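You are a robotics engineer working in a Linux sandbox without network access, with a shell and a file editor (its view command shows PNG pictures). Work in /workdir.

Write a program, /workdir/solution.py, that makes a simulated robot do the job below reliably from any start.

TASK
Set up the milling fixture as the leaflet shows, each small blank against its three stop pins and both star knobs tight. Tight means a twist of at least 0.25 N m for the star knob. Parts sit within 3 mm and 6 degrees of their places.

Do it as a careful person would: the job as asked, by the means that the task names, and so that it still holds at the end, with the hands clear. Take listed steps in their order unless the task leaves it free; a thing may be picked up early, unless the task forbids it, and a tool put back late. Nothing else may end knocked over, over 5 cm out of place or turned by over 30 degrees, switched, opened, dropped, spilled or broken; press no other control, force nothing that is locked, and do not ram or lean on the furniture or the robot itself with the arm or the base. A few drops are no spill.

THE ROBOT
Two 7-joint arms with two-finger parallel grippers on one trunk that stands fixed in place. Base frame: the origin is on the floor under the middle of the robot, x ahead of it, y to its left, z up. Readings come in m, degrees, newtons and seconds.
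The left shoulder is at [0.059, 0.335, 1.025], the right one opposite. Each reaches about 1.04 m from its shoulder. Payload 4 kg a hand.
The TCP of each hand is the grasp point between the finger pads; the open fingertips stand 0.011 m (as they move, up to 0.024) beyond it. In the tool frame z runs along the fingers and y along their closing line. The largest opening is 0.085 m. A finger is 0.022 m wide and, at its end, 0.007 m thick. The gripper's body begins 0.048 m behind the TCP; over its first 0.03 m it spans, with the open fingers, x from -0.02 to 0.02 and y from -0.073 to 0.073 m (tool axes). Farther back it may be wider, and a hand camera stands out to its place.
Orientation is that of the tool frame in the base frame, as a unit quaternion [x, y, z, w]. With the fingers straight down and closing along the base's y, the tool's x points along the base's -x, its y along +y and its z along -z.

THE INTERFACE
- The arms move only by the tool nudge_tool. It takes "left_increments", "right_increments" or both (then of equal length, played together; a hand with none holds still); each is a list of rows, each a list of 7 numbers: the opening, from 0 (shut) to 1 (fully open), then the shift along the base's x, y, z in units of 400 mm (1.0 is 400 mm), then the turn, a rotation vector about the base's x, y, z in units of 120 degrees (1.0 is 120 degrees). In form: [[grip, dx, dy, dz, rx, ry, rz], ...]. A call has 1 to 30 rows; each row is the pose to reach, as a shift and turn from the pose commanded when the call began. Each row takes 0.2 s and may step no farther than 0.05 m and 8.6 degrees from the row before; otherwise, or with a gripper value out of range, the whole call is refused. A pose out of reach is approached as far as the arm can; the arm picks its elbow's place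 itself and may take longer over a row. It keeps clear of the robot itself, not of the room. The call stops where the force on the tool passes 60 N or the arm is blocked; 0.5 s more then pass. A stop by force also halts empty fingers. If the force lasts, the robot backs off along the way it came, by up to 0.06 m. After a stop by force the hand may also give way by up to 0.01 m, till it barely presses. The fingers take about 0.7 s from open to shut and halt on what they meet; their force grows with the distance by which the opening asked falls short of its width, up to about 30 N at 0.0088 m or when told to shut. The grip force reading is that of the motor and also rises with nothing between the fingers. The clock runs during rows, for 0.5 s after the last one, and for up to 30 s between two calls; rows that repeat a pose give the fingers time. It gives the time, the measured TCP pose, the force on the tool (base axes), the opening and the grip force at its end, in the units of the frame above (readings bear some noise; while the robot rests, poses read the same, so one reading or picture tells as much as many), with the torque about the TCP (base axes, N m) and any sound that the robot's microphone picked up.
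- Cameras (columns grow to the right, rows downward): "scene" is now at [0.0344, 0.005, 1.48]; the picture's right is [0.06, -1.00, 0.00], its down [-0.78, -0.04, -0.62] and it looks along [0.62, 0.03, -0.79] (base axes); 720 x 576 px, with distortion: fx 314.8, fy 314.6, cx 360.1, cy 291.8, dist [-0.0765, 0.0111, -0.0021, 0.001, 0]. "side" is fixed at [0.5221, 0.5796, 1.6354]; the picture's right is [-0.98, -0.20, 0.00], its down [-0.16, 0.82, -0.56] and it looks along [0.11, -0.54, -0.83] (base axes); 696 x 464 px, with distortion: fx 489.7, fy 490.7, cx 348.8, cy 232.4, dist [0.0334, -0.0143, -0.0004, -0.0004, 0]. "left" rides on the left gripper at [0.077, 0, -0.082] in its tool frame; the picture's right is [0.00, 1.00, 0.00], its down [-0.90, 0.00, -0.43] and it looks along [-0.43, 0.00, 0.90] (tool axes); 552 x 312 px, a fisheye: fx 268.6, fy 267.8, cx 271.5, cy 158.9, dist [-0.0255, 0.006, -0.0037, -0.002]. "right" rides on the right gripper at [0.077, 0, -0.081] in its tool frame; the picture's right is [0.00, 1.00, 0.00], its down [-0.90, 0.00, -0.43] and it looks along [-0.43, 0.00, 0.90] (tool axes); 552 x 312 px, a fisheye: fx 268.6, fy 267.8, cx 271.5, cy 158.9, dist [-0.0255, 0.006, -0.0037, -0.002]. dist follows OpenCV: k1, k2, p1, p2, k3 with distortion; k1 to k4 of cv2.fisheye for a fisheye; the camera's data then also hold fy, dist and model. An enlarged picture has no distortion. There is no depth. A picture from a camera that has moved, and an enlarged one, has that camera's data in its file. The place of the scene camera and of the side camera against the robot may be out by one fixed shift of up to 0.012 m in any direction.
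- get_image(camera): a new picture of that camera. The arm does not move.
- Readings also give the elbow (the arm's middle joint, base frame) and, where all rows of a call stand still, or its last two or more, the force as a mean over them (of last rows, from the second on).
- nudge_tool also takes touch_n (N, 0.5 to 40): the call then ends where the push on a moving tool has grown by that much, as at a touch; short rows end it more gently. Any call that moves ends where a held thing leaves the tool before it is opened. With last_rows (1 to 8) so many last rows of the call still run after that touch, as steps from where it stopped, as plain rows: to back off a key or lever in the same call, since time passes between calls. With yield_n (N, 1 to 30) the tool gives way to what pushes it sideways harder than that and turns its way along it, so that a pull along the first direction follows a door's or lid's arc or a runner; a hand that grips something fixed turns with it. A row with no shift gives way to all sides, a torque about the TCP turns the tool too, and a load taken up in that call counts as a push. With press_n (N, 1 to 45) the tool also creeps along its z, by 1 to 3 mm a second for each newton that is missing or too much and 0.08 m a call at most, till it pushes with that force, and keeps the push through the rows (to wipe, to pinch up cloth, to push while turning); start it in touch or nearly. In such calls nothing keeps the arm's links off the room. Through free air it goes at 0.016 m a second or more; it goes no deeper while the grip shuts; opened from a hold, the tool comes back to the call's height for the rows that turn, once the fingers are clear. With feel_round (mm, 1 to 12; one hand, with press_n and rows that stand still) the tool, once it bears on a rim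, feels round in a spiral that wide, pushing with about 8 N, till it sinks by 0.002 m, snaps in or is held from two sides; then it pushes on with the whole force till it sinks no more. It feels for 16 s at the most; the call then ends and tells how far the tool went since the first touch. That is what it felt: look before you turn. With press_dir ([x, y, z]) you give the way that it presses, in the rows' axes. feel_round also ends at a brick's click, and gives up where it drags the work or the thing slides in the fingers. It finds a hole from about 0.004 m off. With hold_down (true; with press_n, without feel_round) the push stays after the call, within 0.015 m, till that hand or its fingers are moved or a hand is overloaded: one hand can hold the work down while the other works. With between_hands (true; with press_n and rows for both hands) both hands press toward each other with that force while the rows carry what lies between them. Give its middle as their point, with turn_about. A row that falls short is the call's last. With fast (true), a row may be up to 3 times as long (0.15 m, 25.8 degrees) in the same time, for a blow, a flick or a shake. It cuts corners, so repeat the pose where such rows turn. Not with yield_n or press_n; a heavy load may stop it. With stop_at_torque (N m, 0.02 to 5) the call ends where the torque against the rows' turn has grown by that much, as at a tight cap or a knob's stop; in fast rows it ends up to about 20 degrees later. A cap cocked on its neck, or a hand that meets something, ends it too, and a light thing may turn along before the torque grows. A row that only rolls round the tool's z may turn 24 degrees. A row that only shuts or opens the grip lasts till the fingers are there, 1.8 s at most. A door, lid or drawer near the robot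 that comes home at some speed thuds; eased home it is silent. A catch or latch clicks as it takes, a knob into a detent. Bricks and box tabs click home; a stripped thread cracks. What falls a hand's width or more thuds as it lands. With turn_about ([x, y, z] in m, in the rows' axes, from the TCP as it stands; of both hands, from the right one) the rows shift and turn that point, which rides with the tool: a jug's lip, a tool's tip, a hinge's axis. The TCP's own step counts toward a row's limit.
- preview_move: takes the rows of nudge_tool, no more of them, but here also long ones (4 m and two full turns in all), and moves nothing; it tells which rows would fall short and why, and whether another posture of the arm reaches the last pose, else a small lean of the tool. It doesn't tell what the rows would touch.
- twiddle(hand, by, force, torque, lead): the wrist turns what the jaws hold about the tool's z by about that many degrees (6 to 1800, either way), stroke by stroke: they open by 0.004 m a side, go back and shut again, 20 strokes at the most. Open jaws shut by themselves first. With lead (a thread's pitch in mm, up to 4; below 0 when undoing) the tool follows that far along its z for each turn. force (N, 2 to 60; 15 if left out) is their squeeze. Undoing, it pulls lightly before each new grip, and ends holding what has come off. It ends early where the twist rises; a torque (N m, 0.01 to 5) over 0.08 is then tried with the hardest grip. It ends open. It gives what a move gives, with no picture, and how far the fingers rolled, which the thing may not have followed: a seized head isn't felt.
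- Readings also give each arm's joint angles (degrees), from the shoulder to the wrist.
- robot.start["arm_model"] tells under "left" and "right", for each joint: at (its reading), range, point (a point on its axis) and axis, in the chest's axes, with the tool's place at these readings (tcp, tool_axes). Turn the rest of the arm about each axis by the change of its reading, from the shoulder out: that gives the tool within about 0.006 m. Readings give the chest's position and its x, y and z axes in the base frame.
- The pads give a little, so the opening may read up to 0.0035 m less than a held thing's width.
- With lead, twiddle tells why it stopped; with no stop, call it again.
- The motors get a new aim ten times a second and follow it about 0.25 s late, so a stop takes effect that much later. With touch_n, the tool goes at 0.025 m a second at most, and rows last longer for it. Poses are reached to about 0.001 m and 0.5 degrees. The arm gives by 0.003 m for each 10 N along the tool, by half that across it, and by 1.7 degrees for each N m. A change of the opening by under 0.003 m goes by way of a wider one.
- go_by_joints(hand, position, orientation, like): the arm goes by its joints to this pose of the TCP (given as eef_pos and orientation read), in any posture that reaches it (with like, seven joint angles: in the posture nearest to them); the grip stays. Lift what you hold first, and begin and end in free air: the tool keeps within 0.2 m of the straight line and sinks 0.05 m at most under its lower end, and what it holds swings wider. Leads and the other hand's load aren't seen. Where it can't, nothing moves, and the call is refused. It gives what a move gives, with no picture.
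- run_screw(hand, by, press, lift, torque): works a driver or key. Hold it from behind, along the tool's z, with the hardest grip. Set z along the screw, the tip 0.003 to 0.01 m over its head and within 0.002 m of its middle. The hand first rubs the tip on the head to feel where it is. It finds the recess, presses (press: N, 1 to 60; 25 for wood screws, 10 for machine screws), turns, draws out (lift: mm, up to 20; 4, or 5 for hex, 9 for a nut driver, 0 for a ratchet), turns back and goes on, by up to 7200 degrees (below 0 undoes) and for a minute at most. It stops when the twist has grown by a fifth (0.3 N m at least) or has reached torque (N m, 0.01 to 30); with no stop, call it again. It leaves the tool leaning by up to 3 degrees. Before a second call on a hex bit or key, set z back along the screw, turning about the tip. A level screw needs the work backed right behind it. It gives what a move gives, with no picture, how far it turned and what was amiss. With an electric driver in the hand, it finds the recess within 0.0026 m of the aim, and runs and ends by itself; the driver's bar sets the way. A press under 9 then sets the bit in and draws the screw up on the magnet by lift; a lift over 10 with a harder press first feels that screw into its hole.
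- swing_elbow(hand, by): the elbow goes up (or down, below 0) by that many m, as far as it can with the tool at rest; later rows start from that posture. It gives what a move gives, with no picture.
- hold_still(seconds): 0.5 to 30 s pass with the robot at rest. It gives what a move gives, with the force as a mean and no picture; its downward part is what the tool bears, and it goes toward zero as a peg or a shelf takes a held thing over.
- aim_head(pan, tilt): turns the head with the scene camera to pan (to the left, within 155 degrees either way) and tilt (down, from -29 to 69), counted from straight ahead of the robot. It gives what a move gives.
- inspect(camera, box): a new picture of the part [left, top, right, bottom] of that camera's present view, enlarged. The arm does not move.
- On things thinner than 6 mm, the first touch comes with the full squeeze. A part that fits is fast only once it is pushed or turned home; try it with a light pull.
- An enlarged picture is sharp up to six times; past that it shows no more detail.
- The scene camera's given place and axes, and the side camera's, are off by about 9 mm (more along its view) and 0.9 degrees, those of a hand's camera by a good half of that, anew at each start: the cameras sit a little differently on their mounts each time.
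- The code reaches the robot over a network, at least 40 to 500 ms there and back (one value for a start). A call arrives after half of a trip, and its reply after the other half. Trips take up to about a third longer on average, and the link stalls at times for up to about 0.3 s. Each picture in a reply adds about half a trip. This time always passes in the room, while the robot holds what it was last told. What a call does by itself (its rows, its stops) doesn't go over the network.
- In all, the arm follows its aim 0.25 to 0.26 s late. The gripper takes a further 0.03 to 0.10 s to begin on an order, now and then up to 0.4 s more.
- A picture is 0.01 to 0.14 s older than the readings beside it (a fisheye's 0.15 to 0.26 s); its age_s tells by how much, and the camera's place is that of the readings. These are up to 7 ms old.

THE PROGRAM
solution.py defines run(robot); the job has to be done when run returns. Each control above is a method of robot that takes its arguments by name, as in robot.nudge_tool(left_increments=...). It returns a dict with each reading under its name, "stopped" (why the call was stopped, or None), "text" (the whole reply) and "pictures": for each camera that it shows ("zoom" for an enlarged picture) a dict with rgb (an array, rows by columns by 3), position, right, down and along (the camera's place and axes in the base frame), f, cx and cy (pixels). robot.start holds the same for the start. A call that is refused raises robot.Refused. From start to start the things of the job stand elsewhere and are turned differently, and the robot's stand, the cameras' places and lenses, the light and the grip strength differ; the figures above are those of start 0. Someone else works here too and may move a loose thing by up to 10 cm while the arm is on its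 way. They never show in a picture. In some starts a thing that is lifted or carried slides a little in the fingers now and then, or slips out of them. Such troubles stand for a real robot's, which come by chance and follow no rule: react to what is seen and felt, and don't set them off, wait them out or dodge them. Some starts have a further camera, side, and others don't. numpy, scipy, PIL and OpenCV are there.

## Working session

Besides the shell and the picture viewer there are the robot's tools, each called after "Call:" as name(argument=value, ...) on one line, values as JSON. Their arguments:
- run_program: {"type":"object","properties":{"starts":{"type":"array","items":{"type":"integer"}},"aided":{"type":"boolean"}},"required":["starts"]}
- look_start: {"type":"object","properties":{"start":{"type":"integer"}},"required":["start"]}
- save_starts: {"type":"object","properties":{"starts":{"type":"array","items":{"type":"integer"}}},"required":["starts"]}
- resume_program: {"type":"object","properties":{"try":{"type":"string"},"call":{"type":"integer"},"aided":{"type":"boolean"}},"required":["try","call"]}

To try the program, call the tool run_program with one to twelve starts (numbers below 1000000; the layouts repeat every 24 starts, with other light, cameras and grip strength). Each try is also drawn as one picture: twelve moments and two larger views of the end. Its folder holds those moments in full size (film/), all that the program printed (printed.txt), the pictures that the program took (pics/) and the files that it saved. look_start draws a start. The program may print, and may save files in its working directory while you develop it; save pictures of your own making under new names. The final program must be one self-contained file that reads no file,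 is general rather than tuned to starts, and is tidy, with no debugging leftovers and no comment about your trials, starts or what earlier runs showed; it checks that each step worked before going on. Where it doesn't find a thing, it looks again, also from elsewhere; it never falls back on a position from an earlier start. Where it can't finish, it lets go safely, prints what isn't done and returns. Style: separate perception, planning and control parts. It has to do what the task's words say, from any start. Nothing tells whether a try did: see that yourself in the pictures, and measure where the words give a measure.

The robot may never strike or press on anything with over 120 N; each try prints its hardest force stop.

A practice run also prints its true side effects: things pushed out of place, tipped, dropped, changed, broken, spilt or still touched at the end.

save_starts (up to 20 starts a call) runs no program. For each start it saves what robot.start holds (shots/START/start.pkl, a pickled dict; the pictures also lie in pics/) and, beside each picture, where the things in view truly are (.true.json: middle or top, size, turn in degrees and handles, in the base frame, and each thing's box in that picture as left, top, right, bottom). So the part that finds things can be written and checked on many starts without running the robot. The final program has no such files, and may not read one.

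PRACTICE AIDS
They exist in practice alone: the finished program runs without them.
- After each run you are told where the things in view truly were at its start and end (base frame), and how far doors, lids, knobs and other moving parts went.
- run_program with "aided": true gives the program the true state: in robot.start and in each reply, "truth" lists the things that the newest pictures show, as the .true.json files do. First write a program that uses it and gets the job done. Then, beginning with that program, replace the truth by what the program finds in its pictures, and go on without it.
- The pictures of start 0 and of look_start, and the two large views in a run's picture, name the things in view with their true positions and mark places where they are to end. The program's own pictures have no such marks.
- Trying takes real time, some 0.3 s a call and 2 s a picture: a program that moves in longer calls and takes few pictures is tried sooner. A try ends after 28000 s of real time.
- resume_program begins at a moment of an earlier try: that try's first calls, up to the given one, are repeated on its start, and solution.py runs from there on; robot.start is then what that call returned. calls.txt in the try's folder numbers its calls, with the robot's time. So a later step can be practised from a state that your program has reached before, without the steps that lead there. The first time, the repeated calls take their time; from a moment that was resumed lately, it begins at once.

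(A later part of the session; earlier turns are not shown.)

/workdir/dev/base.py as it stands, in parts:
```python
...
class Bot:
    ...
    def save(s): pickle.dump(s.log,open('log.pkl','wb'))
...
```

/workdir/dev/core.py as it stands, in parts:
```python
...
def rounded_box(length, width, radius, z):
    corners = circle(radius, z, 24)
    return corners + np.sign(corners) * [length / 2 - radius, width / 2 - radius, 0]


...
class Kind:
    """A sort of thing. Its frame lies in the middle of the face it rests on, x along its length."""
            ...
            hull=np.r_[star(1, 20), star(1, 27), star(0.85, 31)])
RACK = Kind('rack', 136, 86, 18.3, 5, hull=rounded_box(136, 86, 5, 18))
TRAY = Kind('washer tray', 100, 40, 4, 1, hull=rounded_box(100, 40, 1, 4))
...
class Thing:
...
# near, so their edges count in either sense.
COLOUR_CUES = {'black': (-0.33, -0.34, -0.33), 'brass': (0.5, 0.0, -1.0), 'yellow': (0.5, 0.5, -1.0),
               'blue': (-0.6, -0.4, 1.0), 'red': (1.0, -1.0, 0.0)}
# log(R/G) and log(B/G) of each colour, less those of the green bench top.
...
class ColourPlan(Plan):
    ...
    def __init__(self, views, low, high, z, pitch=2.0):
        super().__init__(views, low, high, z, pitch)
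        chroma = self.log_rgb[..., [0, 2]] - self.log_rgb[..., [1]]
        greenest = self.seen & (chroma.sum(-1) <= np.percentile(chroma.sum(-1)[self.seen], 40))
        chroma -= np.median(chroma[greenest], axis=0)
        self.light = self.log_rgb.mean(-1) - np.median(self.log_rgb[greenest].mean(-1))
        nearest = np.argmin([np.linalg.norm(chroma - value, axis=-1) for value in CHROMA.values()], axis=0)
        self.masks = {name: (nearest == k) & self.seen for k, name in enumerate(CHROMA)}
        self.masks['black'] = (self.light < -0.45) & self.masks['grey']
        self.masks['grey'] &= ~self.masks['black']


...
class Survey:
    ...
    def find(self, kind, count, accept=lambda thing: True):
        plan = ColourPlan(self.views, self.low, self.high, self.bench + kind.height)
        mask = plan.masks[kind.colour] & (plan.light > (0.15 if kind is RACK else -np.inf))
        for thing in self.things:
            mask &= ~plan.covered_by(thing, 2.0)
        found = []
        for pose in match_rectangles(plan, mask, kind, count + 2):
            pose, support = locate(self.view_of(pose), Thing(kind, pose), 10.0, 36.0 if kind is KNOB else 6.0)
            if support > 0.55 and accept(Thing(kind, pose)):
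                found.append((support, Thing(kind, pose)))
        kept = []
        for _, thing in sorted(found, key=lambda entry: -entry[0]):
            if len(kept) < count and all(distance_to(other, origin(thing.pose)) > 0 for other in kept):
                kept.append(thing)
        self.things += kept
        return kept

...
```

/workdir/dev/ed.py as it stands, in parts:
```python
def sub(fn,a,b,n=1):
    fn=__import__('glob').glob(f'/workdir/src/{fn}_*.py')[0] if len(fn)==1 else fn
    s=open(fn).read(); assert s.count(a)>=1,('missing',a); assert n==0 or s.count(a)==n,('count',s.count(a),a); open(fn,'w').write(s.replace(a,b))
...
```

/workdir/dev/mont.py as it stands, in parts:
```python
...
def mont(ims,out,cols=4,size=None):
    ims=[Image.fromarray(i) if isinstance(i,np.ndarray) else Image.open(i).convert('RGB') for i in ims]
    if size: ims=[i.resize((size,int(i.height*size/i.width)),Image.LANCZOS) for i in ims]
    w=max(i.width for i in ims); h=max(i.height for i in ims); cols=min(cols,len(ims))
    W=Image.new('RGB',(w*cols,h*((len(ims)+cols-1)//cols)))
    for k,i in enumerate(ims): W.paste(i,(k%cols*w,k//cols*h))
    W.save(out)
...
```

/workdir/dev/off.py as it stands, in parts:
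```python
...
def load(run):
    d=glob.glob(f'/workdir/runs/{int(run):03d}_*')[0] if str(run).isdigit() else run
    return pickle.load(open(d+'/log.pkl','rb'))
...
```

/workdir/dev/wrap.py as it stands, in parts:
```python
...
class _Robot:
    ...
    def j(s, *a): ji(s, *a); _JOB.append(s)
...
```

```bash
cd /workdir && cat src/c_planning.py src/d_control.py src/e_job.py; cat dev/build.sh dev/wrap.py dev/ed.py dev/off.py dev/mont.py dev/surv.py
```

```text
# ======================================================================================================
# Planning: grips, reach and paths
# ======================================================================================================

SHOULDERS = {'left': np.array([60.0, 335.0, 1025.0]), 'right': np.array([60.0, -335.0, 1025.0])}
WRIST_ON_TOOL = np.array([0.0, 0.0, -309.5])
WRIST_REACH = 728.0
PARKED = {'left': shift(500, 450, 1000) @ leaning(15, 15), 'right': shift(500, -450, 1000) @ leaning(-15, 15)}
PARKED_JOINTS = [-15.0, 13.0, 0.0, 102.0, 0.0, 50.0, 0.0]


def inward(side):
    """The sign of the azimuths that point from this arm's side toward the middle."""
    return -1 if side == 'left' else 1


def viewing_pose(target, azimuth, lean, distance):
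    """The tool pose at which the hand camera looks straight at the target."""
    return shift(*target) @ leaning(azimuth, lean) @ shift(*-(CAMERA_ON_TOOL + distance * CAMERA_AXIS))


def calibration_poses(side, plate):
    """Views of the plate that differ enough to tell every error of the camera's mount apart."""
    return [viewing_pose(origin(plate) + [ahead, inward(side) * across, 0], inward(side) * azimuth, lean, distance)
            for azimuth, lean, distance, ahead, across in
            [(0, 25, 260, 15, -70), (-40, 35, 240, 15, 0), (20, 45, 240, 25, 0), (80, 30, 235, 0, 10),
             (25, 10, 235, -40, 0), (0, 28, 260, 15, 70)]]


# ======================================================================================================
# Control: the arms and the cameras
# ======================================================================================================

class Slipped(Trouble):
    """The held part has left the fingers."""


class Arm:
    """One arm, moved by absolute poses. The robot takes increments, so its aim is tracked here."""

    def __init__(self, robot, side):
        self.robot, self.side = robot, side
        self.reading = robot.start
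        self.aim = self.pose
        self.opening = FULL_OPENING

    def read(self, name):
        return np.array(self.reading[f'{self.side}_{name}'], float)

    @property
    def pose(self):
        pose = shift(*self.read('eef_pos') * 1000)
        pose[:3, :3] = Rotation.from_quat(self.read('orientation')).as_matrix()
        return pose

    @property
    def width(self):
        return float(self.read('gripper_width')) * 1000

    @property
    def force(self):
        return self.read('mean force' if f'{self.side}_mean force' in self.reading else 'force')

    def move(self, *waypoints, opening=None, step=35.0, rest=1, **options):
        """Goes through the waypoints on straight lines. Returns False if something stopped it."""
        if opening is not None:
            self.opening = opening
        poses = [self.aim]
        for waypoint in waypoints:
            start = poses[-1]
            offset, rotation = difference(start, waypoint)
            count = int(max(np.linalg.norm(offset) / step, np.linalg.norm(rotation) / 8.2)) + 1
            poses += [blend(start, waypoint, (k + 1) / count) for k in range(count)]
        poses = poses[1:] + poses[-1:] * rest
        return all(self.play(poses[first:first + 30], options) for first in range(0, len(poses), 30))

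    def straighten(self):
        """At the parking place, brings a drifted elbow back up and out of the scene camera's view."""
        if np.abs(self.read('joint angles') - PARKED_JOINTS).max() > 15:
            pose = PARKED[self.side]
            try:
                self.reading = self.robot.go_by_joints(
                    hand=self.side, position=(origin(pose) / 1000).tolist(), like=PARKED_JOINTS,
                    orientation=Rotation.from_matrix(pose[:3, :3]).as_quat().tolist())
            except self.robot.Refused:
                self.reading = self.robot.swing_elbow(hand=self.side, by=0.2)
            self.aim = self.pose

    def play(self, poses, options):
        rows = []
        for pose in poses:
            offset, rotation = difference(self.aim, pose)
            rows.append([self.opening / FULL_OPENING, *(offset / 400).tolist(), *(rotation / 120).tolist()])
        self.reading = self.robot.nudge_tool(**{f'{self.side}_increments': rows}, **options)
        if self.reading['stopped'] or 'out of reach' in self.reading['text']:
            self.aim = self.pose
            return False
        offset, rotation = difference(poses[-1], self.pose)
        if np.linalg.norm(self.force) > 2.5:
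            self.aim = poses[-1]
        elif np.abs(offset).max() > 1.5 or np.abs(rotation).max() > 0.8:
            self.aim = self.pose
        else:
            self.aim = blend(poses[-1], self.pose, 0.25)
        return True


class Cameras:
    """Takes enlarged pictures and corrects their poses by what is known of each camera's mount."""

    def __init__(self, robot):
        self.robot = robot
        self.lenses = dict(robot.start['pictures'])
        self.mounts = {name: np.eye(4) for name in self.lenses}

    def enlarge(self, name, directions):
        """A picture of the box that holds these directions, given in the camera's frame."""
        lens = self.lenses[name]
        matrix = np.array([[lens['f'], 0, lens['cx']], [0, lens.get('fy', lens['f']), lens['cy']], [0, 0, 1]])
        model = cv2.fisheye if lens.get('model') == 'fisheye' else cv2
        pixels = model.projectPoints(np.array(directions, float).reshape(1, -1, 3), np.zeros(3), np.zeros(3),
                                     matrix, np.array(lens.get('dist', np.zeros(4)), float))[0].reshape(-1, 2)
        size = np.array(lens['rgb'].shape[1::-1])
        low = pixels.min(axis=0).clip(0, size - 40)
        high = pixels.max(axis=0).clip(low + 40, size)
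        reply = self.robot.inspect(camera=name, box=[int(value) for value in (*low, *high)])
        return View(reply['pictures']['zoom'], self.mounts[name])

    def scene(self, low, high, z):
        """The scene camera's picture of a level rectangle."""
        corners = [(x, y, z) for x in (low[0], high[0]) for y in (low[1], high[1])]
        camera = View(self.lenses['scene'], self.mounts['scene']).pose
        return self.enlarge('scene', apply(inverse(camera), corners))

    def hand(self, arm, target, radius):
        """A hand camera's picture of a ball round the target, with the fingers marked as hiding."""
        offset = apply(inverse(arm.pose), target) - CAMERA_ON_TOOL
        right = np.array([0.0, 1.0, 0.0])
        middle = np.array([right, np.cross(CAMERA_AXIS, right), CAMERA_AXIS]) @ offset
        view = self.enlarge(arm.side, middle + circle(radius, 0, 16))
        for block, low, high in gripper_blocks(round(arm.width))[:10]:
            view.hide(apply(arm.pose, [(x, *corner) for corner in block for x in (low, high)]))
        return view


# ======================================================================================================
# The job
# ======================================================================================================

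class Job:
    def __init__(self, robot):
        self.robot = robot
        self.arms = {side: Arm(robot, side) for side in SHOULDERS}
        self.cameras = Cameras(robot)
        self.plate = None
        self.loose = []
        self.placed = []

    def turn_hands_round(self):
        """Brings the hand cameras to the far side, where they look down on a leaning hand's work."""
        for side, arm in self.arms.items():
            halfway = shift(*(origin(arm.pose) + origin(PARKED[side])) / 2) @ leaning(90 * inward(side), 0)
            if not arm.move(halfway, PARKED[side]):
                raise Trouble(f'the {side} hand could not be turned round')
            arm.straighten()

    def measure_plate(self):
        """Finds the plate, and calibrates all cameras on its rings."""
        low, high, z = (450, -350), (1000, 400), 765
        plate = find_plate(self.cameras.scene(low, high, z), low, high, z)
        if plate is None:
            raise Trouble('the fixture plate was not found')
        sightings = []
        for side, arm in self.arms.items():
            for pose in calibration_poses(side, plate):
                arm.move(pose, rest=3)
                view = self.cameras.hand(arm, origin(plate), 115)
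                rough = find_plate(view, plate[:2, 3] - 140, plate[:2, 3] + 140, plate[2, 3])
                rings, pixels = find_rings(view, rough) if rough is not None else ([], [])
                if len(rings) >= 5:
                    sightings.append((side, view, rings, pixels))
            arm.move(PARKED[side])
            arm.straighten()
            plate, mounts, misfit = calibrate_hands(sightings, plate)
            self.cameras.mounts.update(mounts)
        self.plate = plate
        view = self.cameras.scene(plate[:2, 3] - 110, plate[:2, 3] + 110, plate[2, 3])
        rings, pixels = find_rings(view, find_plate(view, plate[:2, 3] - 140, plate[:2, 3] + 140, plate[2, 3]))
        self.cameras.mounts['scene'] = calibrate_fixed_camera(view, apply(plate, rings), pixels)

    def survey(self):
        low, high = work_area(self.plate)
        middle, bench = self.plate[1, 3], self.plate[2, 3] - PLATE_THICKNESS
        views = [self.cameras.scene(low, (high[0], middle + 70), bench),
                 self.cameras.scene((low[0], middle - 70), high, bench)]
        self.loose = Survey(views, self.plate).things


def run(robot):
    job = Job(robot)
    job.turn_hands_round()
    job.measure_plate()
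    job.survey()
#!/bin/sh
# build.sh [final | extra.py]
cd /workdir
cat src/a_model.py src/b_perception.py src/c_planning.py src/d_control.py src/e_job.py > dev/core.py
if [ "$1" = final ]; then cp dev/core.py solution.py; else cat dev/core.py dev/wrap.py $1 > solution.py; fi
python3 -m py_compile solution.py && wc -l dev/core.py


# ---------------- development harness (not part of the final program) ----------------
import pickle as _pk, time as _time, traceback as _tb, sys as _sys
np.set_printoptions(precision=1, suppress=True, linewidth=200)
_LOG = []; _VIEWS = []; _FILE = [None]; _N = [0]
def _p(*a):
    if _FILE[0] is None: _FILE[0] = open('trace.txt', 'w')
    print(*a, file=_FILE[0], flush=True)
def _fmt(x):
    if isinstance(x, np.ndarray) and x.shape == (4, 4):
        return f'<{x[0,3]:.1f} {x[1,3]:.1f} {x[2,3]:.1f} h{heading(x):.1f} t{np.degrees(np.arccos(min(1,abs(x[2,2])))):.1f}>'
    if isinstance(x, Thing): return x.kind.name + _fmt(x.pose)
    if isinstance(x, Kind): return x.name
    if isinstance(x, View): return f'view{getattr(x, "_id", "")}'
    if isinstance(x, Arm): return x.side
    if isinstance(x, (float, np.floating)): return f'{x:.2f}'
    if isinstance(x, (tuple, list)): return '(' + ', '.join(map(_fmt, x[:8])) + (' ...%d' % len(x) if len(x) > 8 else '') + ')' if len(x) < 9 else f'[{len(x)}]'
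    if isinstance(x, dict): return str({k: _fmt(v) for k, v in x.items()})
    if isinstance(x, np.ndarray): return str(x) if x.size < 7 else f'arr{x.shape}'
    if hasattr(x, '__dataclass_fields__'): return type(x).__name__ + '(' + ', '.join(_fmt(getattr(x, k)) for k in x.__dataclass_fields__) + ')'
    return repr(x) if isinstance(x, (int, str, bool, type(None), np.bool_, np.integer)) else ''
def _trace(owner, name):
    f = owner.get(name) if isinstance(owner, dict) else getattr(owner, name, None)
    if f is None: return
    def g(*a, **k):
        t = _time.process_time()
        if not isinstance(owner, dict): _p('>>', name, *[_fmt(x) for x in a[1:]])
        try: r = f(*a, **k)
        except Trouble as e:
            _p('!!', name, type(e).__name__, e); raise
        if isinstance(owner, dict) or r is not None: _p('  =', name, *[_fmt(x) for x in a], '->', _fmt(r), f'{_time.process_time()-t:.1f}s')
        return r
    if isinstance(owner, dict): owner[name] = g
    else: setattr(owner, name, g)
class _Robot:
    def __init__(s, r): s._r = r; s.start = r.start; s.Refused = r.Refused; s._truth = {}
    def __getattr__(s, name):
        f = getattr(s._r, name)
        def g(**k):
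            r = f(**k); _N[0] += 1
            if 't' in r and name != 'aim_head':
                h = k.get('hand') or ('left' if 'left_increments' in k else 'right' if 'right_increments' in k else s._h); s._h = h
                rows = k.get(h + '_increments', [[0]*7]); o = {a: b for a, b in k.items() if 'increments' not in a}
                T = shift(*np.array(r[h+'_eef_pos'])*1000); T[:3,:3] = Rotation.from_quat(r[h+'_orientation']).as_matrix()
                extra = [l for l in r['text'].split('\n') if not l.startswith(('left_', 'right_', 'chest', 'head', 't:')) and 'joints allow' not in l]
                _p(f'{_N[0]} t{r["t"]} {h[0]} {"" if name=="nudge_tool" else name} n{len(rows)} g{rows[-1][0]*85:.0f} d{np.array(rows[-1][1:4])*400}', o or '', _fmt(T), 'F', np.array(r.get(h+'_mean force', r[h+'_force'])), 'T', r[h+'_wrist_torque'], f'w{r[h+"_gripper_width"]*1000:.1f}/{r[h+"_gripper_force"]:.0f}', 'q', [int(v) for v in r[h+'_joint angles']], ('STOP ' + r['stopped']) if r['stopped'] else '', extra or '')
            for i, t in enumerate(r.get('truth') or []):
                key = (t['name'], tuple(t['centre']), t.get('tilt'))
                if key not in s._truth:
                    s._truth[key] = 1
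                    _p('      truth', t['name'], t['centre'], 'yaw', t.get('yaw'), 'tilt', t.get('tilt'), {a: b for a, b in t.items() if a not in ('name', 'centre', 'yaw', 'tilt', 'size', 'foot_top_z', 'box')} or '')
            if name == 'inspect': _LOG.append(r['pictures']['zoom'])
            return r
        return g
def _install():
    enlarge = Cameras.enlarge
    def e(s, *a):
        v = enlarge(s, *a); v._id = len(_VIEWS); _VIEWS.append((_LOG[-1], v.pose, v.hidden, a[0], _N[0])); return v
    Cameras.enlarge = e
    for n in _FUNCS: _trace(globals(), n)
    for c in _CLASSES:
        c = globals().get(c)
        for n in list(vars(c)) if c else []:
            if callable(vars(c)[n]) and not n.startswith('_') and n not in _QUIET and not isinstance(vars(c)[n], staticmethod): _trace(c, n)
    init = Survey.__init__
    def si(s, *a, **k):
        loc = globals()['locate']; globals()['locate'] = _locate0
        try: init(s, *a, **k)
        finally: globals()['locate'] = loc
        _p('  survey', _fmt(a[0]), ' '.join(_fmt(t) for t in s.things))
    Survey.__init__ = si
    ji = Job.__init__
    def j(s, *a): ji(s, *a); _JOB.append(s)
    Job.__init__ = j
_JOB = []; _locate0 = locate
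_FUNCS = ['find_plate', 'find_rings', 'calibrate_hands', 'calibrate_fixed_camera', 'plan_transfer', 'plan_drag', 'locate_in_hand', 'locate_part', 'plan_regrip', 'find_fallen']
_CLASSES = ['Job', 'Hand']; _QUIET = ['obstacles']
_run0 = run
def run(robot):
    _install(); t0 = _time.time()
    try: globals().get('_main', _run0)(_Robot(robot))
    except Exception: _tb.print_exc(file=_sys.stdout); _p(_tb.format_exc())
    finally:
        j = _JOB[0] if _JOB else None
        _pk.dump(dict(views=[({**p, 'rgb': cv2.imencode('.png', p['rgb'])[1]}, pose, np.packbits(h), n, c) for p, pose, h, n, c in _VIEWS], plate=j and j.plate, mounts=j and j.cameras.mounts), open('log.pkl', 'wb'))
        print(f'real {_time.time()-t0:.0f}s cpu {_time.process_time():.0f}s')
def sub(fn,a,b,n=1):
    fn=__import__('glob').glob(f'/workdir/src/{fn}_*.py')[0] if len(fn)==1 else fn
    s=open(fn).read(); assert s.count(a)>=1,('missing',a); assert n==0 or s.count(a)==n,('count',s.count(a),a); open(fn,'w').write(s.replace(a,b))
def between(fn,a,b,new):
    fn=__import__('glob').glob(f'/workdir/src/{fn}_*.py')[0] if len(fn)==1 else fn
    s=open(fn).read(); i=s.index(a); j=s.index(b,i+1) if b else len(s); open(fn,'w').write(s[:i]+new+s[j:])
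"""offline helpers"""
import sys,glob,pickle; sys.path.insert(0,'/workdir/dev')
import core; from core import *
from mont import mont
np.set_printoptions(precision=2,suppress=True,linewidth=200)
def load(run):
    d=glob.glob(f'/workdir/runs/{int(run):03d}_*')[0] if str(run).isdigit() else run
    return pickle.load(open(d+'/log.pkl','rb'))
def view(L,i,hidden=True):
    p,pose,h,n,c=L['views'][i]; p={**p,'rgb':cv2.imdecode(p['rgb'],1)}
    v=View(p,np.eye(4)); v.pose=pose; v.rgb=p['rgb'].copy(); v.name=n; v.call=c
    if hidden: v.hidden=np.unpackbits(h)[:v.hidden.size].reshape(v.hidden.shape).copy()
    return v
def draw(v,things,col=(255,0,255),r=0):
    for t in things:
        if t.kind.hull is None: pts=rounded_box(t.kind.length,t.kind.width,1,0); cv2.polylines(v.rgb,[np.round(v.project(apply(t.pose,pts))).astype('i4')],True,(0,255,255)); continue
        for u in v.project(apply(t.pose,outline(v,t.kind,t.pose)[0])): cv2.circle(v.rgb,tuple(np.round(u).astype(int).tolist()),r,col,-1)
    return v.rgb
def edge_hidden(v):
    cv2.drawContours(v.rgb,cv2.findContours(v.hidden,cv2.RETR_LIST,cv2.CHAIN_APPROX_NONE)[0],-1,(0,200,255)); return v.rgb
def f(x): return f'<{x[0,3]:.1f} {x[1,3]:.1f} {x[2,3]:.1f} h{heading(x):.1f} t{np.degrees(np.arccos(np.clip(x[2,2],-1,1))):.1f}>'
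import sys,numpy as np
from PIL import Image
def mont(ims,out,cols=4,size=None):
    ims=[Image.fromarray(i) if isinstance(i,np.ndarray) else Image.open(i).convert('RGB') for i in ims]
    if size: ims=[i.resize((size,int(i.height*size/i.width)),Image.LANCZOS) for i in ims]
    w=max(i.width for i in ims); h=max(i.height for i in ims); cols=min(cols,len(ims))
    W=Image.new('RGB',(w*cols,h*((len(ims)+cols-1)//cols)))
    for k,i in enumerate(ims): W.paste(i,(k%cols*w,k//cols*h))
    W.save(out)
if __name__=='__main__': mont(sys.argv[4:],sys.argv[1],int(sys.argv[2]),int(sys.argv[3]))
from off import *
O=[]
for r in sys.argv[1:]:
    r,_,i=r.partition(':'); L=load(r); i=int(i or -2)
    vs=[view(L,i,False),view(L,i+1,False)]
    S=Survey(vs,L['plate'])
    from collections import Counter
    print(r,f(L['plate']),dict(Counter(t.kind.name for t in S.things)))
    for v in vs: edge_hidden(v); O.append(draw(v,S.things))
mont(O,'/tmp/m0.png',2)
```

```bash
cd /workdir/dev && python3 surv.py ../runs/008_start2 ../runs/008_start4 ../runs/008_start7; ls ../runs/008_start2 ../shots; cat ../runs/008_start2/trace.txt | cut -c1-260
```

```text
../runs/008_start2 <724.6 40.2 764.9 h0.0 t0.0> {'rack': 2, 'stop pin': 6, 'rest button': 6, 'star knob': 2, 'bridge clamp': 2, 'small blank': 2, 'washer tray': 1, 'rib of the washer tray': 2, 'thick washer': 1, 'backdrop': 1}
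../runs/008_start4 <724.7 39.9 765.5 h0.0 t0.0> {'rack': 2, 'rest button': 6, 'stop pin': 6, 'star knob': 2, 'bridge clamp': 2, 'small blank': 2, 'washer tray': 1, 'rib of the washer tray': 2, 'thick washer': 2, 'backdrop': 1}
../runs/008_start7 <724.9 40.3 765.2 h-0.0 t0.0> {'rack': 2, 'stop pin': 5, 'rest button': 3, 'star knob': 2, 'bridge clamp': 2, 'small blank': 2, 'washer tray': 1, 'rib of the washer tray': 2, 'thick washer': 1, 'backdrop': 1}
../runs/008_start2:
calls.txt
film
film.png
log.pkl
pics
printed.txt
solution.py
trace.txt

../shots:
0
1
10
11
2
3
4
5
6
7
8
9
>> turn_hands_round
1 t5.7 l  n25 g85 d[  42.5  156.8 -116.9]  <500.3 450.8 999.8 h15.1 t14.8> F [0.2 0.4 0. ] T [-0.01, 0.01, 0.04] w85.3/0 q [-28, 13, -16, 102, 5, 49, -4]  
      truth rest button [0.577, 0.335, 0.759] yaw -82.0 tilt 0 
      truth rest button [0.583, 0.29, 0.759] yaw -82.0 tilt 0 
      truth rest button [0.59, 0.244, 0.759] yaw -82.0 tilt 0 
      truth rest button [0.622, 0.342, 0.759] yaw -82.0 tilt 0 
      truth rest button [0.629, 0.296, 0.759] yaw -82.0 tilt 0 
      truth rest button [0.635, 0.251, 0.759] yaw -82.0 tilt 0 
      truth stop pin [0.564, -0.178, 0.767] yaw -76.0 tilt 0 
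      truth stop pin [0.575, -0.223, 0.767] yaw -76.0 tilt 0 
      truth stop pin [0.586, -0.268, 0.767] yaw -76.0 tilt 0 
      truth stop pin [0.608, -0.167, 0.767] yaw -76.0 tilt 0 
      truth stop pin [0.62, -0.212, 0.767] yaw -76.0 tilt 0 
      truth stop pin [0.631, -0.256, 0.767] yaw -76.0 tilt 0 
      truth small blank [0.772, 0.183, 0.75] yaw -91.0 tilt 0 
      truth bridge clamp [0.766, 0.341, 0.747] yaw 30.0 tilt 0 
      truth thick washer [0.553, 0.047, 0.754] yaw -92.0 tilt 0 
      truth small blank [0.773, -0.157, 0.75] yaw -105.0 tilt 0 
2 t7.4 l go_by_joints n1 g0 d[0 0 0] {'hand': 'left', 'position': [0.5, 0.45, 1.0], 'like': [-15.0, 13.0, 0.0, 102.0, 0.0, 50.0, 0.0], 'orientation': [0.9829629131445341, 0.12940952255126034, 0.12940952255126037, -0.01703708685546579]} <499.8 450.0 999.6 h15.0
3 t13.1 r  n25 g85 d[ -24.3 -306.7  -26.5]  <501.4 -449.5 999.3 h-14.9 t15.2> F [-0.6  0.  -0.7] T [-0.01, -0.01, 0.0] w85.1/0 q [-9, 12, 7, 103, -3, 49, 3]  
>> measure_plate
  = find_plate view0 (450, -350) (1000, 400) 765 -> <714.9 36.2 765.0 h0.0 t0.0> 0.0s
5 t17.2 l  n15 g85 d[ 197.  -343.8  -81.4]  <695.5 104.9 918.7 h0.1 t25.0> F [ 0.2 -0.3  0. ] T [0.01, 0.01, -0.03] w85.3/0 q [24, 40, 0, 76, 15, 40, -33]  
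  = find_plate view1 [ 574.9 -103.8] [854.9 176.2] 765.00 -> <732.3 39.1 765.0 h-0.3 t0.0> 0.0s
  = find_rings view1 <732.3 39.1 765.0 h-0.3 t0.0> -> (arr(12, 3), arr(12, 2)) 0.2s
7 t20.2 l  n9 g85 d[  -9.4 -105.5  -27.9]  <687.5 4.0 891.0 h39.7 t35.2> F [ 0.1 -0.1  0.3] T [-0.04, 0.01, 0.02] w85.3/0 q [50, 59, 23, 50, 15, 66, -84]  
  = find_plate view2 [ 574.9 -103.8] [854.9 176.2] 765.00 -> <731.2 42.9 765.0 h0.6 t0.0> 0.0s
  = find_rings view2 <731.2 42.9 765.0 h0.6 t0.0> -> (arr(12, 3), arr(12, 2)) 0.2s
9 t23.6 l  n11 g85 d[-19.8  58.5 -12.2]  <667.7 59.2 878.8 h-19.9 t44.8> F [-0.1 -0.4 -0.1] T [0.01, -0.04, -0.02] w85.3/0 q [43, 40, 25, 105, 47, -13, -59]  
  = find_plate view3 [ 574.9 -103.8] [854.9 176.2] 765.00 -> <730.1 34.6 765.0 h0.6 t0.0> 0.0s
  = find_rings view3 <730.1 34.6 765.0 h0.6 t0.0> -> (arr(12, 3), arr(12, 2)) 0.2s
11 t28.4 l  n11 g85 d[39.5 10.7 11. ]  <708.2 69.4 889.0 h-80.0 t30.3> F [-0.   0.2  0. ] T [0.0, -0.02, -0.04] w85.3/0 q [-13, 73, -78, 57, 49, 66, 42]  
  = find_plate view4 [ 574.9 -103.8] [854.9 176.2] 765.00 -> <722.7 33.5 765.0 h0.0 t0.0> 0.0s
  = find_rings view4 <722.7 33.5 765.0 h0.0 t0.0> -> (arr(12, 3), arr(12, 2)) 0.2s
13 t31.8 l  n11 g85 d[-31.6 -33.9   7.8]  <675.0 35.7 897.2 h-24.9 t10.0> F [ 0.2 -0.1  0.3] T [-0.03, 0.0, -0.01] w85.3/0 q [6, 60, -55, 54, 50, 74, -24]  
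  = find_plate view5 [ 574.9 -103.8] [854.9 176.2] 765.00 -> <728.0 34.6 765.0 h0.6 t0.0> 0.0s
  = find_rings view5 <728.0 34.6 765.0 h0.6 t0.0> -> (arr(11, 3), arr(11, 2)) 0.2s
15 t34.5 l  n7 g85 d[ 13.2 -69.5  18.9]  <689.4 -31.8 917.7 h0.2 t27.9> F [ 0.1 -0.3  0. ] T [-0.01, 0.02, 0.0] w85.3/0 q [18, 54, -42, 62, 62, 61, -67]  
  = find_plate view6 [ 574.9 -103.8] [854.9 176.2] 765.00 -> <729.9 37.2 765.0 h0.0 t0.0> 0.0s
  = find_rings view6 <729.9 37.2 765.0 h0.0 t0.0> -> (arr(12, 3), arr(12, 2)) 0.2s
17 t38.8 l  n16 g85 d[-189.4  481.8   82.3]  <498.7 447.9 1000.9 h14.7 t15.1> F [-0.1 -0.4 -0.3] T [0.0, 0.02, -0.01] w85.3/0 q [-62, 24, -65, 101, 31, 55, -28]  
18 t42.7 l go_by_joints n1 g0 d[0 0 0] {'hand': 'left', 'position': [0.5, 0.45, 1.0], 'like': [-15.0, 13.0, 0.0, 102.0, 0.0, 50.0, 0.0], 'orientation': [0.9829629131445341, 0.12940952255126034, 0.12940952255126037, -0.01703708685546579]} <499.6 449.6 999.9 h14
  = calibrate_hands (('left', view1, arr(12, 3), arr(12, 2)), ('left', view2, arr(12, 3), arr(12, 2)), ('left', view3, arr(12, 3), arr(12, 2)), ('left', view4, arr(12, 3), arr(12, 2)), ('left', view5, arr(11, 3), arr(11, 2)), ('left', view6, arr(12, 3), arr(12
19 t46.8 r  n17 g85 d[206.5 420.3 -81.4]  <704.6 -29.0 917.2 h-0.1 t25.0> F [ 0.3  0.3 -0.3] T [-0.01, 0.01, -0.03] w85.1/0 q [33, 46, 5, 65, 10, 46, -35]  
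  = find_plate view7 [584.8 -99.5] [864.8 180.5] 765.21 -> <720.6 42.2 765.2 h1.2 t0.0> 0.0s
  = find_rings view7 <720.6 42.2 765.2 h1.2 t0.0> -> (arr(11, 3), arr(11, 2)) 0.2s
21 t50.1 r  n9 g85 d[ -7.5 105.3 -26.6]  <698.4 75.4 892.9 h-39.8 t35.0> F [-0.2  0.2  0.3] T [0.0, 0.01, -0.01] w85.1/0 q [47, 76, 24, 9, 10, 90, -81]  
  = find_plate view8 [584.8 -99.5] [864.8 180.5] 765.21 -> <721.7 41.1 765.2 h0.6 t0.0> 0.0s
  = find_rings view8 <721.7 41.1 765.2 h0.6 t0.0> -> (arr(12, 3), arr(12, 2)) 0.2s
23 t53.9 r  n11 g85 d[-20.7 -61.2 -13.9]  <678.9 15.3 877.4 h20.1 t45.2> F [-0.1  0.3  0. ] T [-0.01, 0.01, -0.05] w85.1/0 q [45, 43, 20, 96, 42, -3, -59]  
  = find_plate view9 [584.8 -99.5] [864.8 180.5] 765.21 -> <721.5 38.9 765.2 h0.6 t0.0> 0.0s
  = find_rings view9 <721.5 38.9 765.2 h0.6 t0.0> -> (arr(11, 3), arr(11, 2)) 0.2s
25 t57.9 r  n11 g85 d[38.2 -8.4 12.6]  <716.7 6.2 889.7 h79.8 t29.9> F [ 0.1 -0.1  0.3] T [-0.01, 0.02, 0.01] w85.1/0 q [-2, 72, -71, 47, 44, 65, 42]  
  = find_plate view10 [584.8 -99.5] [864.8 180.5] 765.21 -> <723.4 38.5 765.2 h0.0 t0.0> 0.0s
  = find_rings view10 <723.4 38.5 765.2 h0.0 t0.0> -> (arr(12, 3), arr(12, 2)) 0.2s
27 t61.2 r  n11 g85 d[-31.2  34.2   7.7]  <684.9 39.0 898.7 h25.0 t10.0> F [-0.1 -0.1  0.1] T [-0.03, -0.03, -0.02] w85.1/0 q [19, 64, -47, 37, 45, 79, -21]  
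  = find_plate view11 [584.8 -99.5] [864.8 180.5] 765.21 -> <723.1 39.2 765.2 h0.0 t0.0> 0.0s
  = find_rings view11 <723.1 39.2 765.2 h0.0 t0.0> -> (arr(12, 3), arr(12, 2)) 0.2s
29 t63.8 r  n7 g85 d[13.9 71.5 17.7]  <697.3 111.9 916.7 h0.2 t27.9> F [0.4 0.3 0. ] T [0.0, -0.01, 0.02] w85.1/0 q [30, 61, -36, 43, 56, 67, -61]  
  = find_plate view12 [584.8 -99.5] [864.8 180.5] 765.21 -> <720.4 40.0 765.2 h0.0 t0.0> 0.0s
  = find_rings view12 <720.4 40.0 765.2 h0.0 t0.0> -> (arr(11, 3), arr(11, 2)) 0.2s
31 t68.8 r  n19 g85 d[-197.3 -561.9   83.3]  <503.8 -453.9 1001.4 h-15.1 t15.1> F [-0.4  0.7  0.4] T [-0.03, 0.01, -0.01] w85.1/0 q [-57, 21, -55, 100, 24, 53, -21]  
32 t72.2 r go_by_joints n1 g0 d[0 0 0] {'hand': 'right', 'position': [0.5, -0.45, 1.0], 'like': [-15.0, 13.0, 0.0, 102.0, 0.0, 50.0, 0.0], 'orientation': [0.9829629131445341, -0.12940952255126037, 0.12940952255126037, 0.017037086855465913]} <499.6 -449.7 999.9
  = calibrate_hands [12] <724.8 40.5 765.2 h0.0 t0.0> -> (<724.6 40.2 764.9 h0.0 t0.0>, {'left': '<-2.6 4.1 -4.6 h0.3 t0.5>', 'right': '<0.1 -1.9 4.6 h0.3 t0.1>'}, 0.12) 0.1s
  = find_plate view13 [584.6 -99.8] [864.6 180.2] 764.94 -> <715.7 35.4 764.9 h0.1 t0.0> 0.0s
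  = find_rings view13 <715.7 35.4 764.9 h0.1 t0.0> -> (arr(12, 3), arr(12, 2)) 0.2s
  = calibrate_fixed_camera view13 arr(12, 3) arr(12, 2) -> <-3.8 1.5 -5.7 h-0.0 t0.5> 0.0s
>> survey
  survey (view14, view15) rack<597.7 -217.5 739.9 h104.2 t0.0> rack<593.2 291.7 739.9 h98.4 t0.0> stop pin<631.2 -256.4 758.2 h104.2 t0.0> stop pin<586.6 -267.7 758.2 h104.2 t0.0> stop pin<620.0 -211.8 758.2 h104.2 t0.0> stop pin<575.4 -223.1 758.2 h104.2 t0.0
```

View /tmp/m0.png

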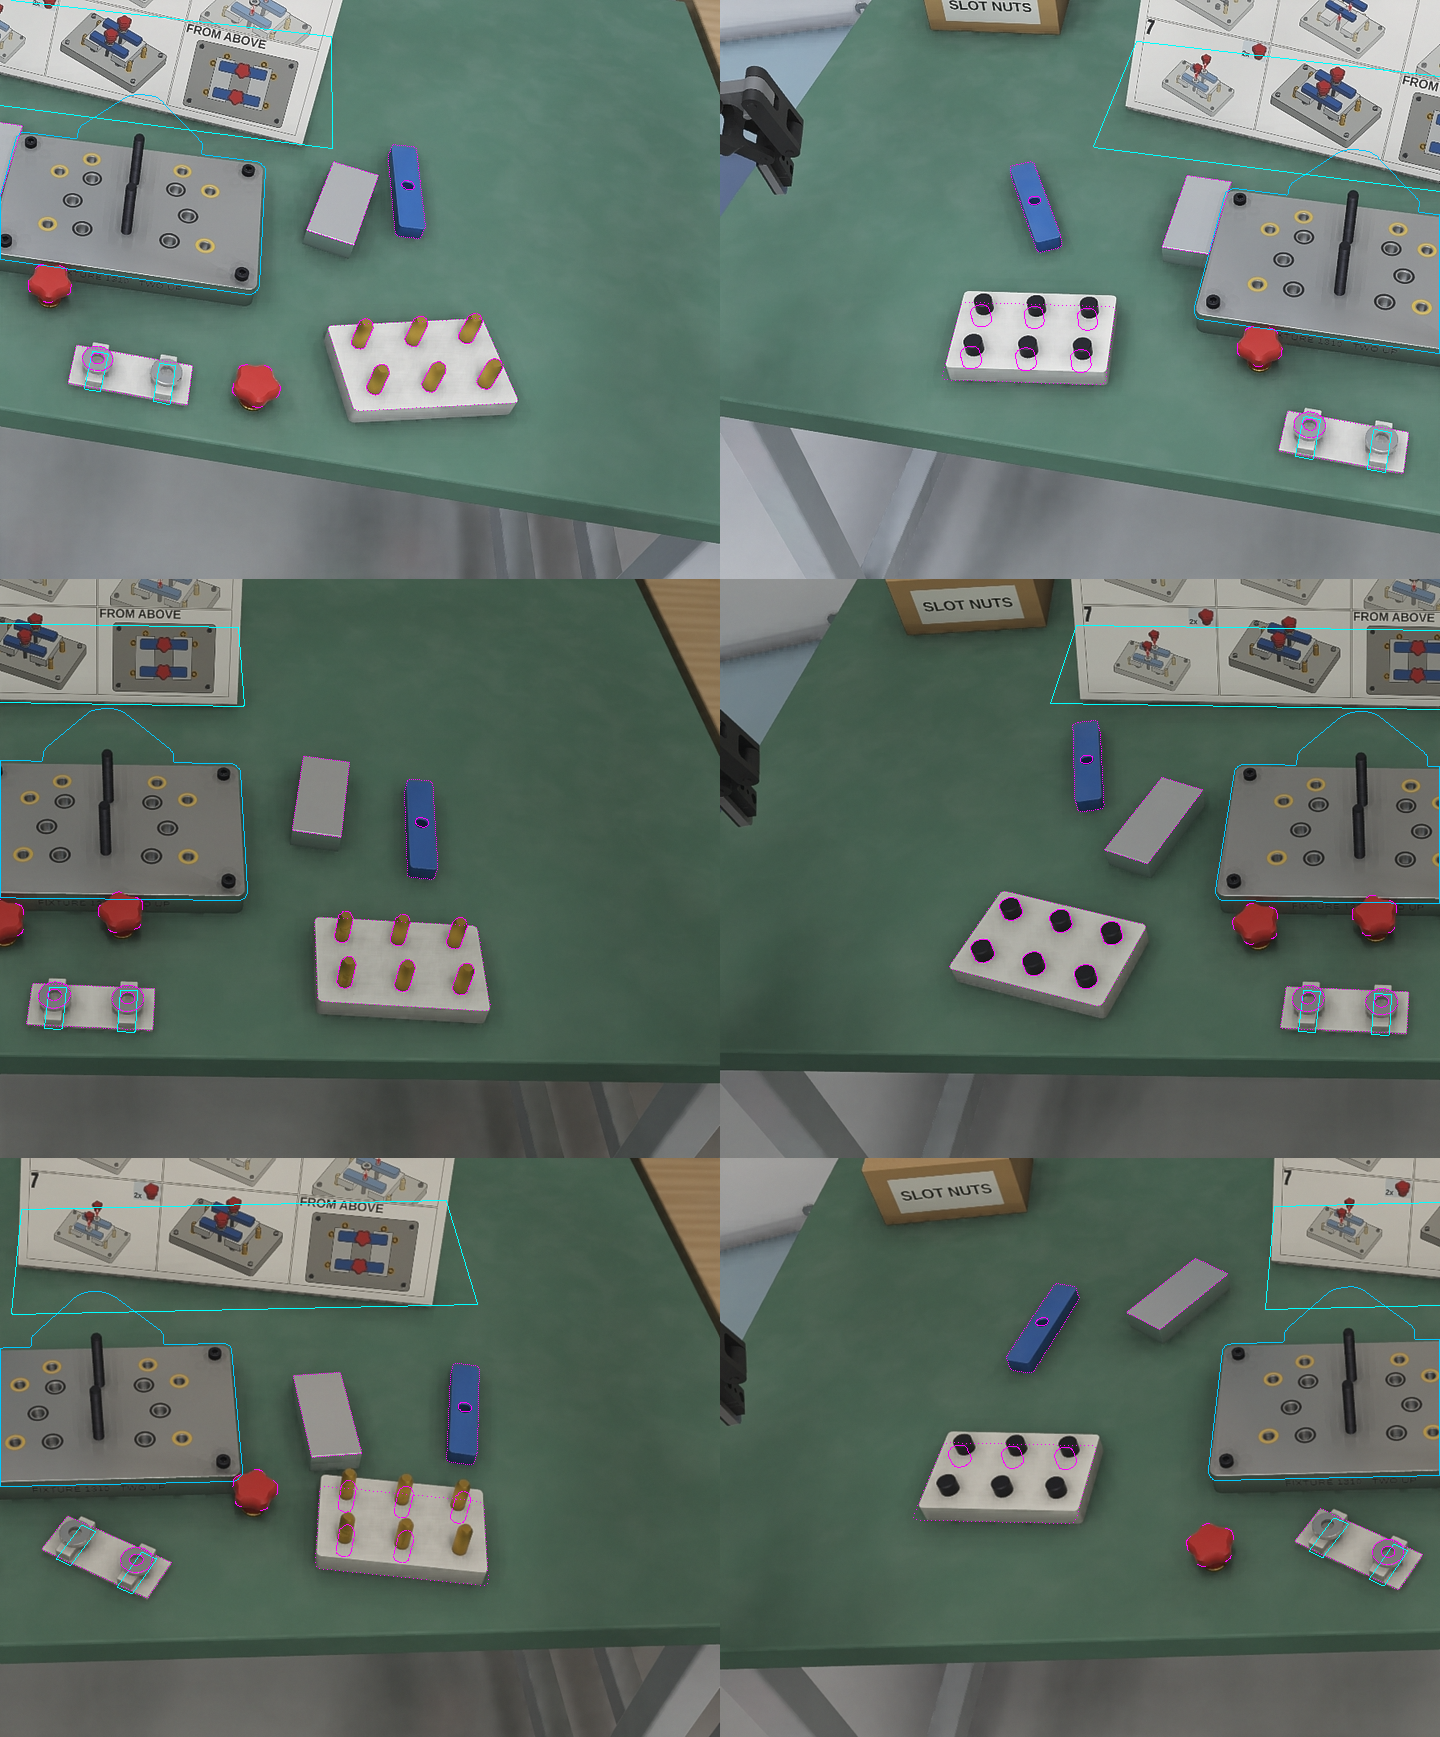

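```bash
cd /workdir/dev && python3 - <<'E'
from ed import *
sub('a',"RACK = Kind('rack', 136, 86, 18.3, 5, hull=rounded_box(136, 86, 5, 18))","RACK = Kind('rack', 136, 86, 18.3, 5, 'white',\n            hull=np.r_[rounded_box(136, 86, 5, 0), rounded_box(136, 86, 5, 18)])")
sub('b',"""COLOUR_CUES = {'black': (-0.33, -0.34, -0.33), 'brass': (0.5, 0.0, -1.0), 'yellow': (0.5, 0.5, -1.0),
               'blue': (-0.6, -0.4, 1.0), 'red': (1.0, -1.0, 0.0)}""","""COLOUR_CUES = {'black': (-0.33, -0.34, -0.33), 'brass': (0.5, 0.0, -1.0), 'yellow': (0.5, 0.5, -1.0),
               'blue': (-0.6, -0.4, 1.0), 'red': (1.0, -1.0, 0.0), 'white': (1.0, -0.7, 0.3)}""")
sub('b',"""        self.masks['grey'] &= ~self.masks['black']
""","""        self.masks['white'] = (self.light > 0.15) & self.masks['grey']
        self.masks['grey'] &= ~self.masks['black']
""")
sub('b',"mask = plan.masks[kind.colour] & (plan.light > (0.15 if kind is RACK else -np.inf))","mask = plan.masks[kind.colour]")
sub('b',"Thing(kind, pose), 10.0, 36.0","Thing(kind, pose), 14.0, 36.0")
E
./build.sh; python3 surv.py ../runs/008_start2 ../runs/008_start7 ../runs/008_start10 ../runs/008_start11 ../runs/008_start8 ../runs/008_start4; python3 - <<'E'
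from PIL import Image
i=Image.open('/tmp/m0.png'); i=i.crop((0,0,1440,579*4)).resize((1080,int(579*3))); i.save('/tmp/m0.png')
E
ls ../runs/008_start2/film; python3 -c "
import pickle;s=pickle.load(open('/workdir/shots/0/start.pkl','rb'));print([j['range'] for j in s['arm_model']['left']['joints']] if 'joints' in s['arm_model']['left'] else s['arm_model']['left'])"
```

```text
811 dev/core.py
../runs/008_start2 <724.6 40.2 764.9 h0.0 t0.0> {'rack': 2, 'stop pin': 6, 'rest button': 6, 'star knob': 2, 'bridge clamp': 2, 'small blank': 2, 'washer tray': 1, 'rib of the washer tray': 2, 'thick washer': 1, 'backdrop': 1}
../runs/008_start7 <724.9 40.3 765.2 h-0.0 t0.0> {'rack': 2, 'rest button': 6, 'stop pin': 6, 'star knob': 2, 'bridge clamp': 2, 'small blank': 2, 'washer tray': 1, 'rib of the washer tray': 2, 'thick washer': 1, 'backdrop': 1}
../runs/008_start10 <725.4 39.5 764.9 h-0.1 t0.0> {'rack': 2, 'rest button': 6, 'stop pin': 6, 'star knob': 2, 'bridge clamp': 2, 'small blank': 2, 'washer tray': 1, 'rib of the washer tray': 2, 'backdrop': 1}
../runs/008_start11 <724.7 40.5 765.7 h0.1 t0.0> {'rack': 2, 'stop pin': 6, 'rest button': 6, 'star knob': 2, 'bridge clamp': 2, 'small blank': 2, 'washer tray': 1, 'rib of the washer tray': 2, 'thick washer': 1, 'backdrop': 1}
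../runs/008_start8 <725.9 40.5 765.1 h0.1 t0.0> {'rack': 2, 'rest button': 6, 'stop pin': 6, 'star knob': 2, 'bridge clamp': 2, 'small blank': 2, 'washer tray': 1, 'rib of the washer tray': 2, 'backdrop': 1}
../runs/008_start4 <724.7 39.9 765.5 h0.0 t0.0> {'rack': 2, 'rest button': 6, 'stop pin': 6, 'star knob': 2, 'bridge clamp': 2, 'small blank': 2, 'washer tray': 1, 'rib of the washer tray': 2, 'thick washer': 2, 'backdrop': 1}
00_0s.png
01_6s.png
02_13s.png
03_20s.png
04_28s.png
05_34s.png
06_43s.png
07_50s.png
08_58s.png
09_64s.png
10_72s.png
11_74s.png
{'at': [-8.09, 18.96, -24.75, 88.25, 8.12, 74.57, 162.36], 'range': [[-175.0, 175.0], [-126.0, 126.0], [-175.0, 175.0], [2.0, 145.0], [-175.0, 175.0], [-117.0, 117.0], [-175.0, 175.0]], 'point': [[0.06, 0.33, -0.1284], [0.0592, 0.3353, 0.0], [0.126, 0.3512, 0.199], [0.192, 0.3548, 0.3988], [0.3818, 0.2878, 0.3442], [0.4791, 0.2567, 0.316], [0.479, 0.2565, 0.1486]], 'axis': [[0.0, 0.0, -1.0], [-0.1407, 0.9901, 0.0], [0.3217, 0.0457, 0.9457], [0.2643, 0.9548, -0.1361], [0.9186, -0.2922, -0.2661], [0.3031, 0.9529, 0.0001], [0.0, 0.0001, -1.0]], 'slides': [False, False, False, False, False, False, False], 'tcp': [0.479, 0.2565, 0.0065], 'tool_axes': [[-1.0, 0.0, 0.0], [0.0, 1.0, 0.0001], [0.0, 0.0001, -1.0]]}
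```

View /tmp/m0.png

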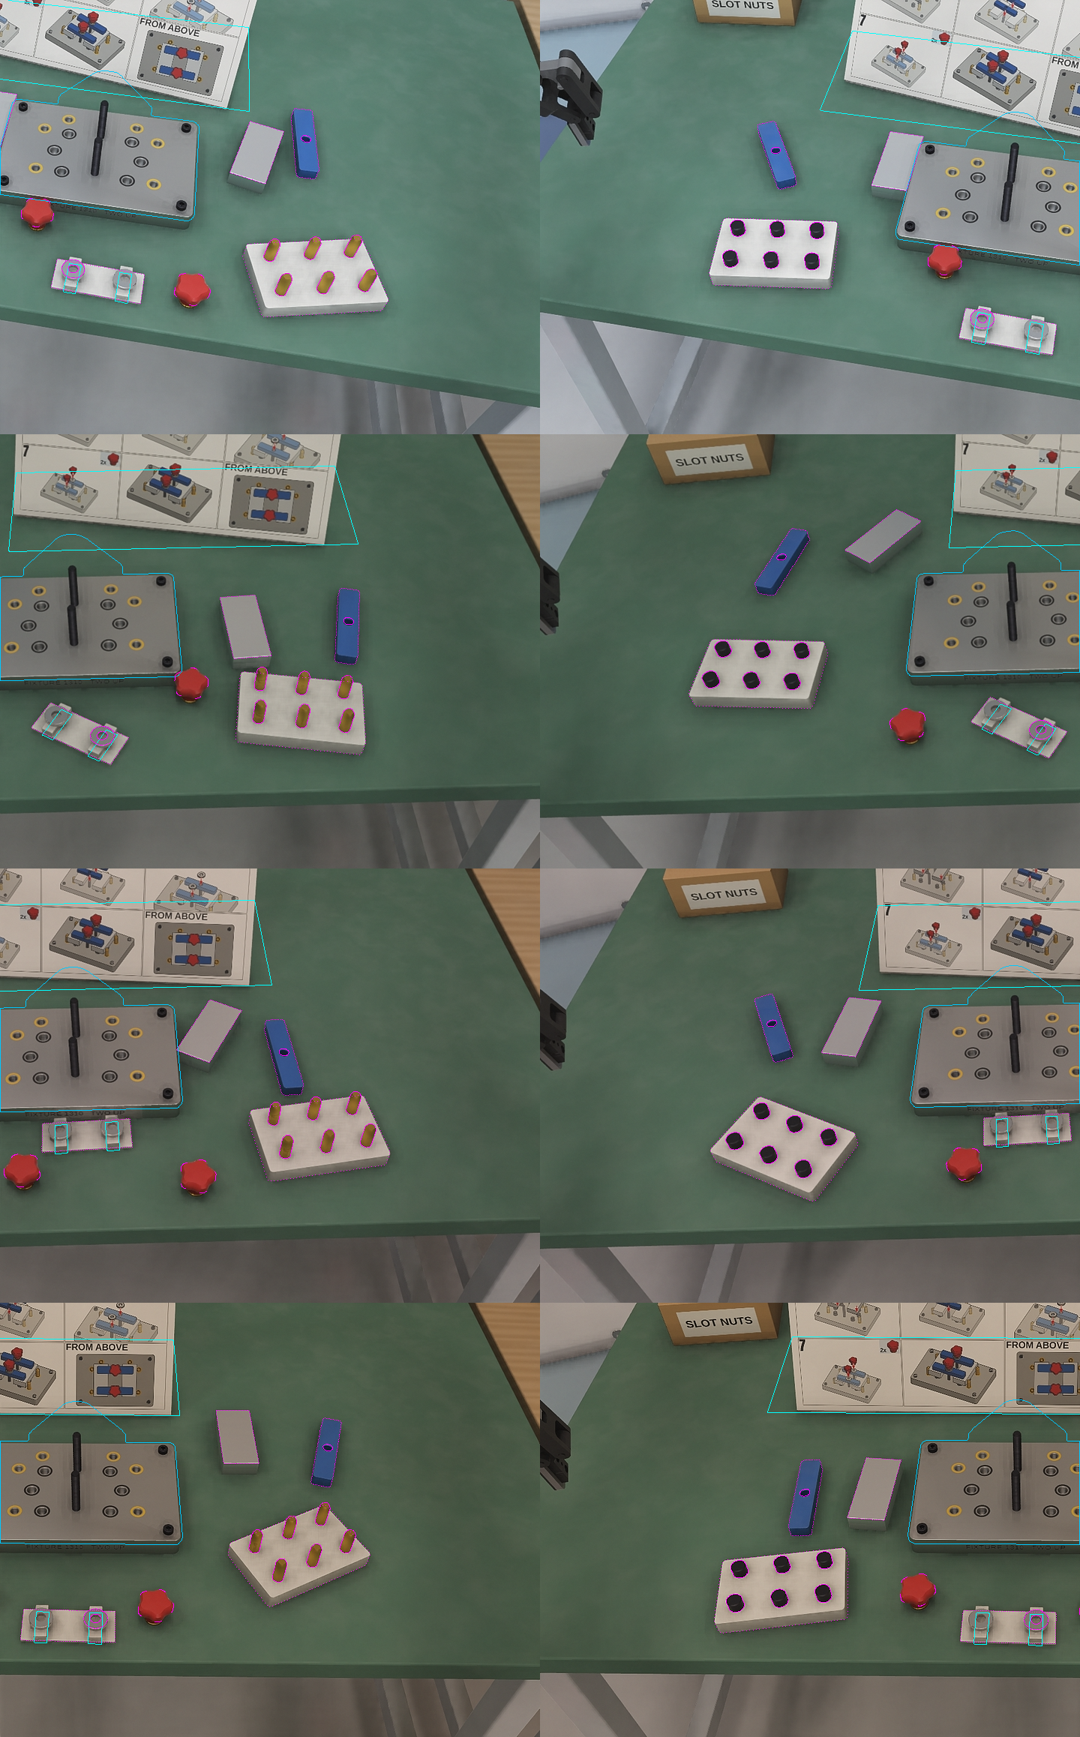

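```bash
cd /workdir && python3 - <<'E'
from PIL import Image
import sys; sys.path.insert(0,'dev')
from mont import mont
import numpy as np
fs=['runs/008_start2/film/03_20s.png','runs/008_start2/film/04_28s.png','runs/008_start2/film/07_50s.png','runs/008_start2/film/08_58s.png']
print(Image.open(fs[0]).size)
mont(fs,'/tmp/m1.png',2,640)
E
```

```text
(640, 400)
```

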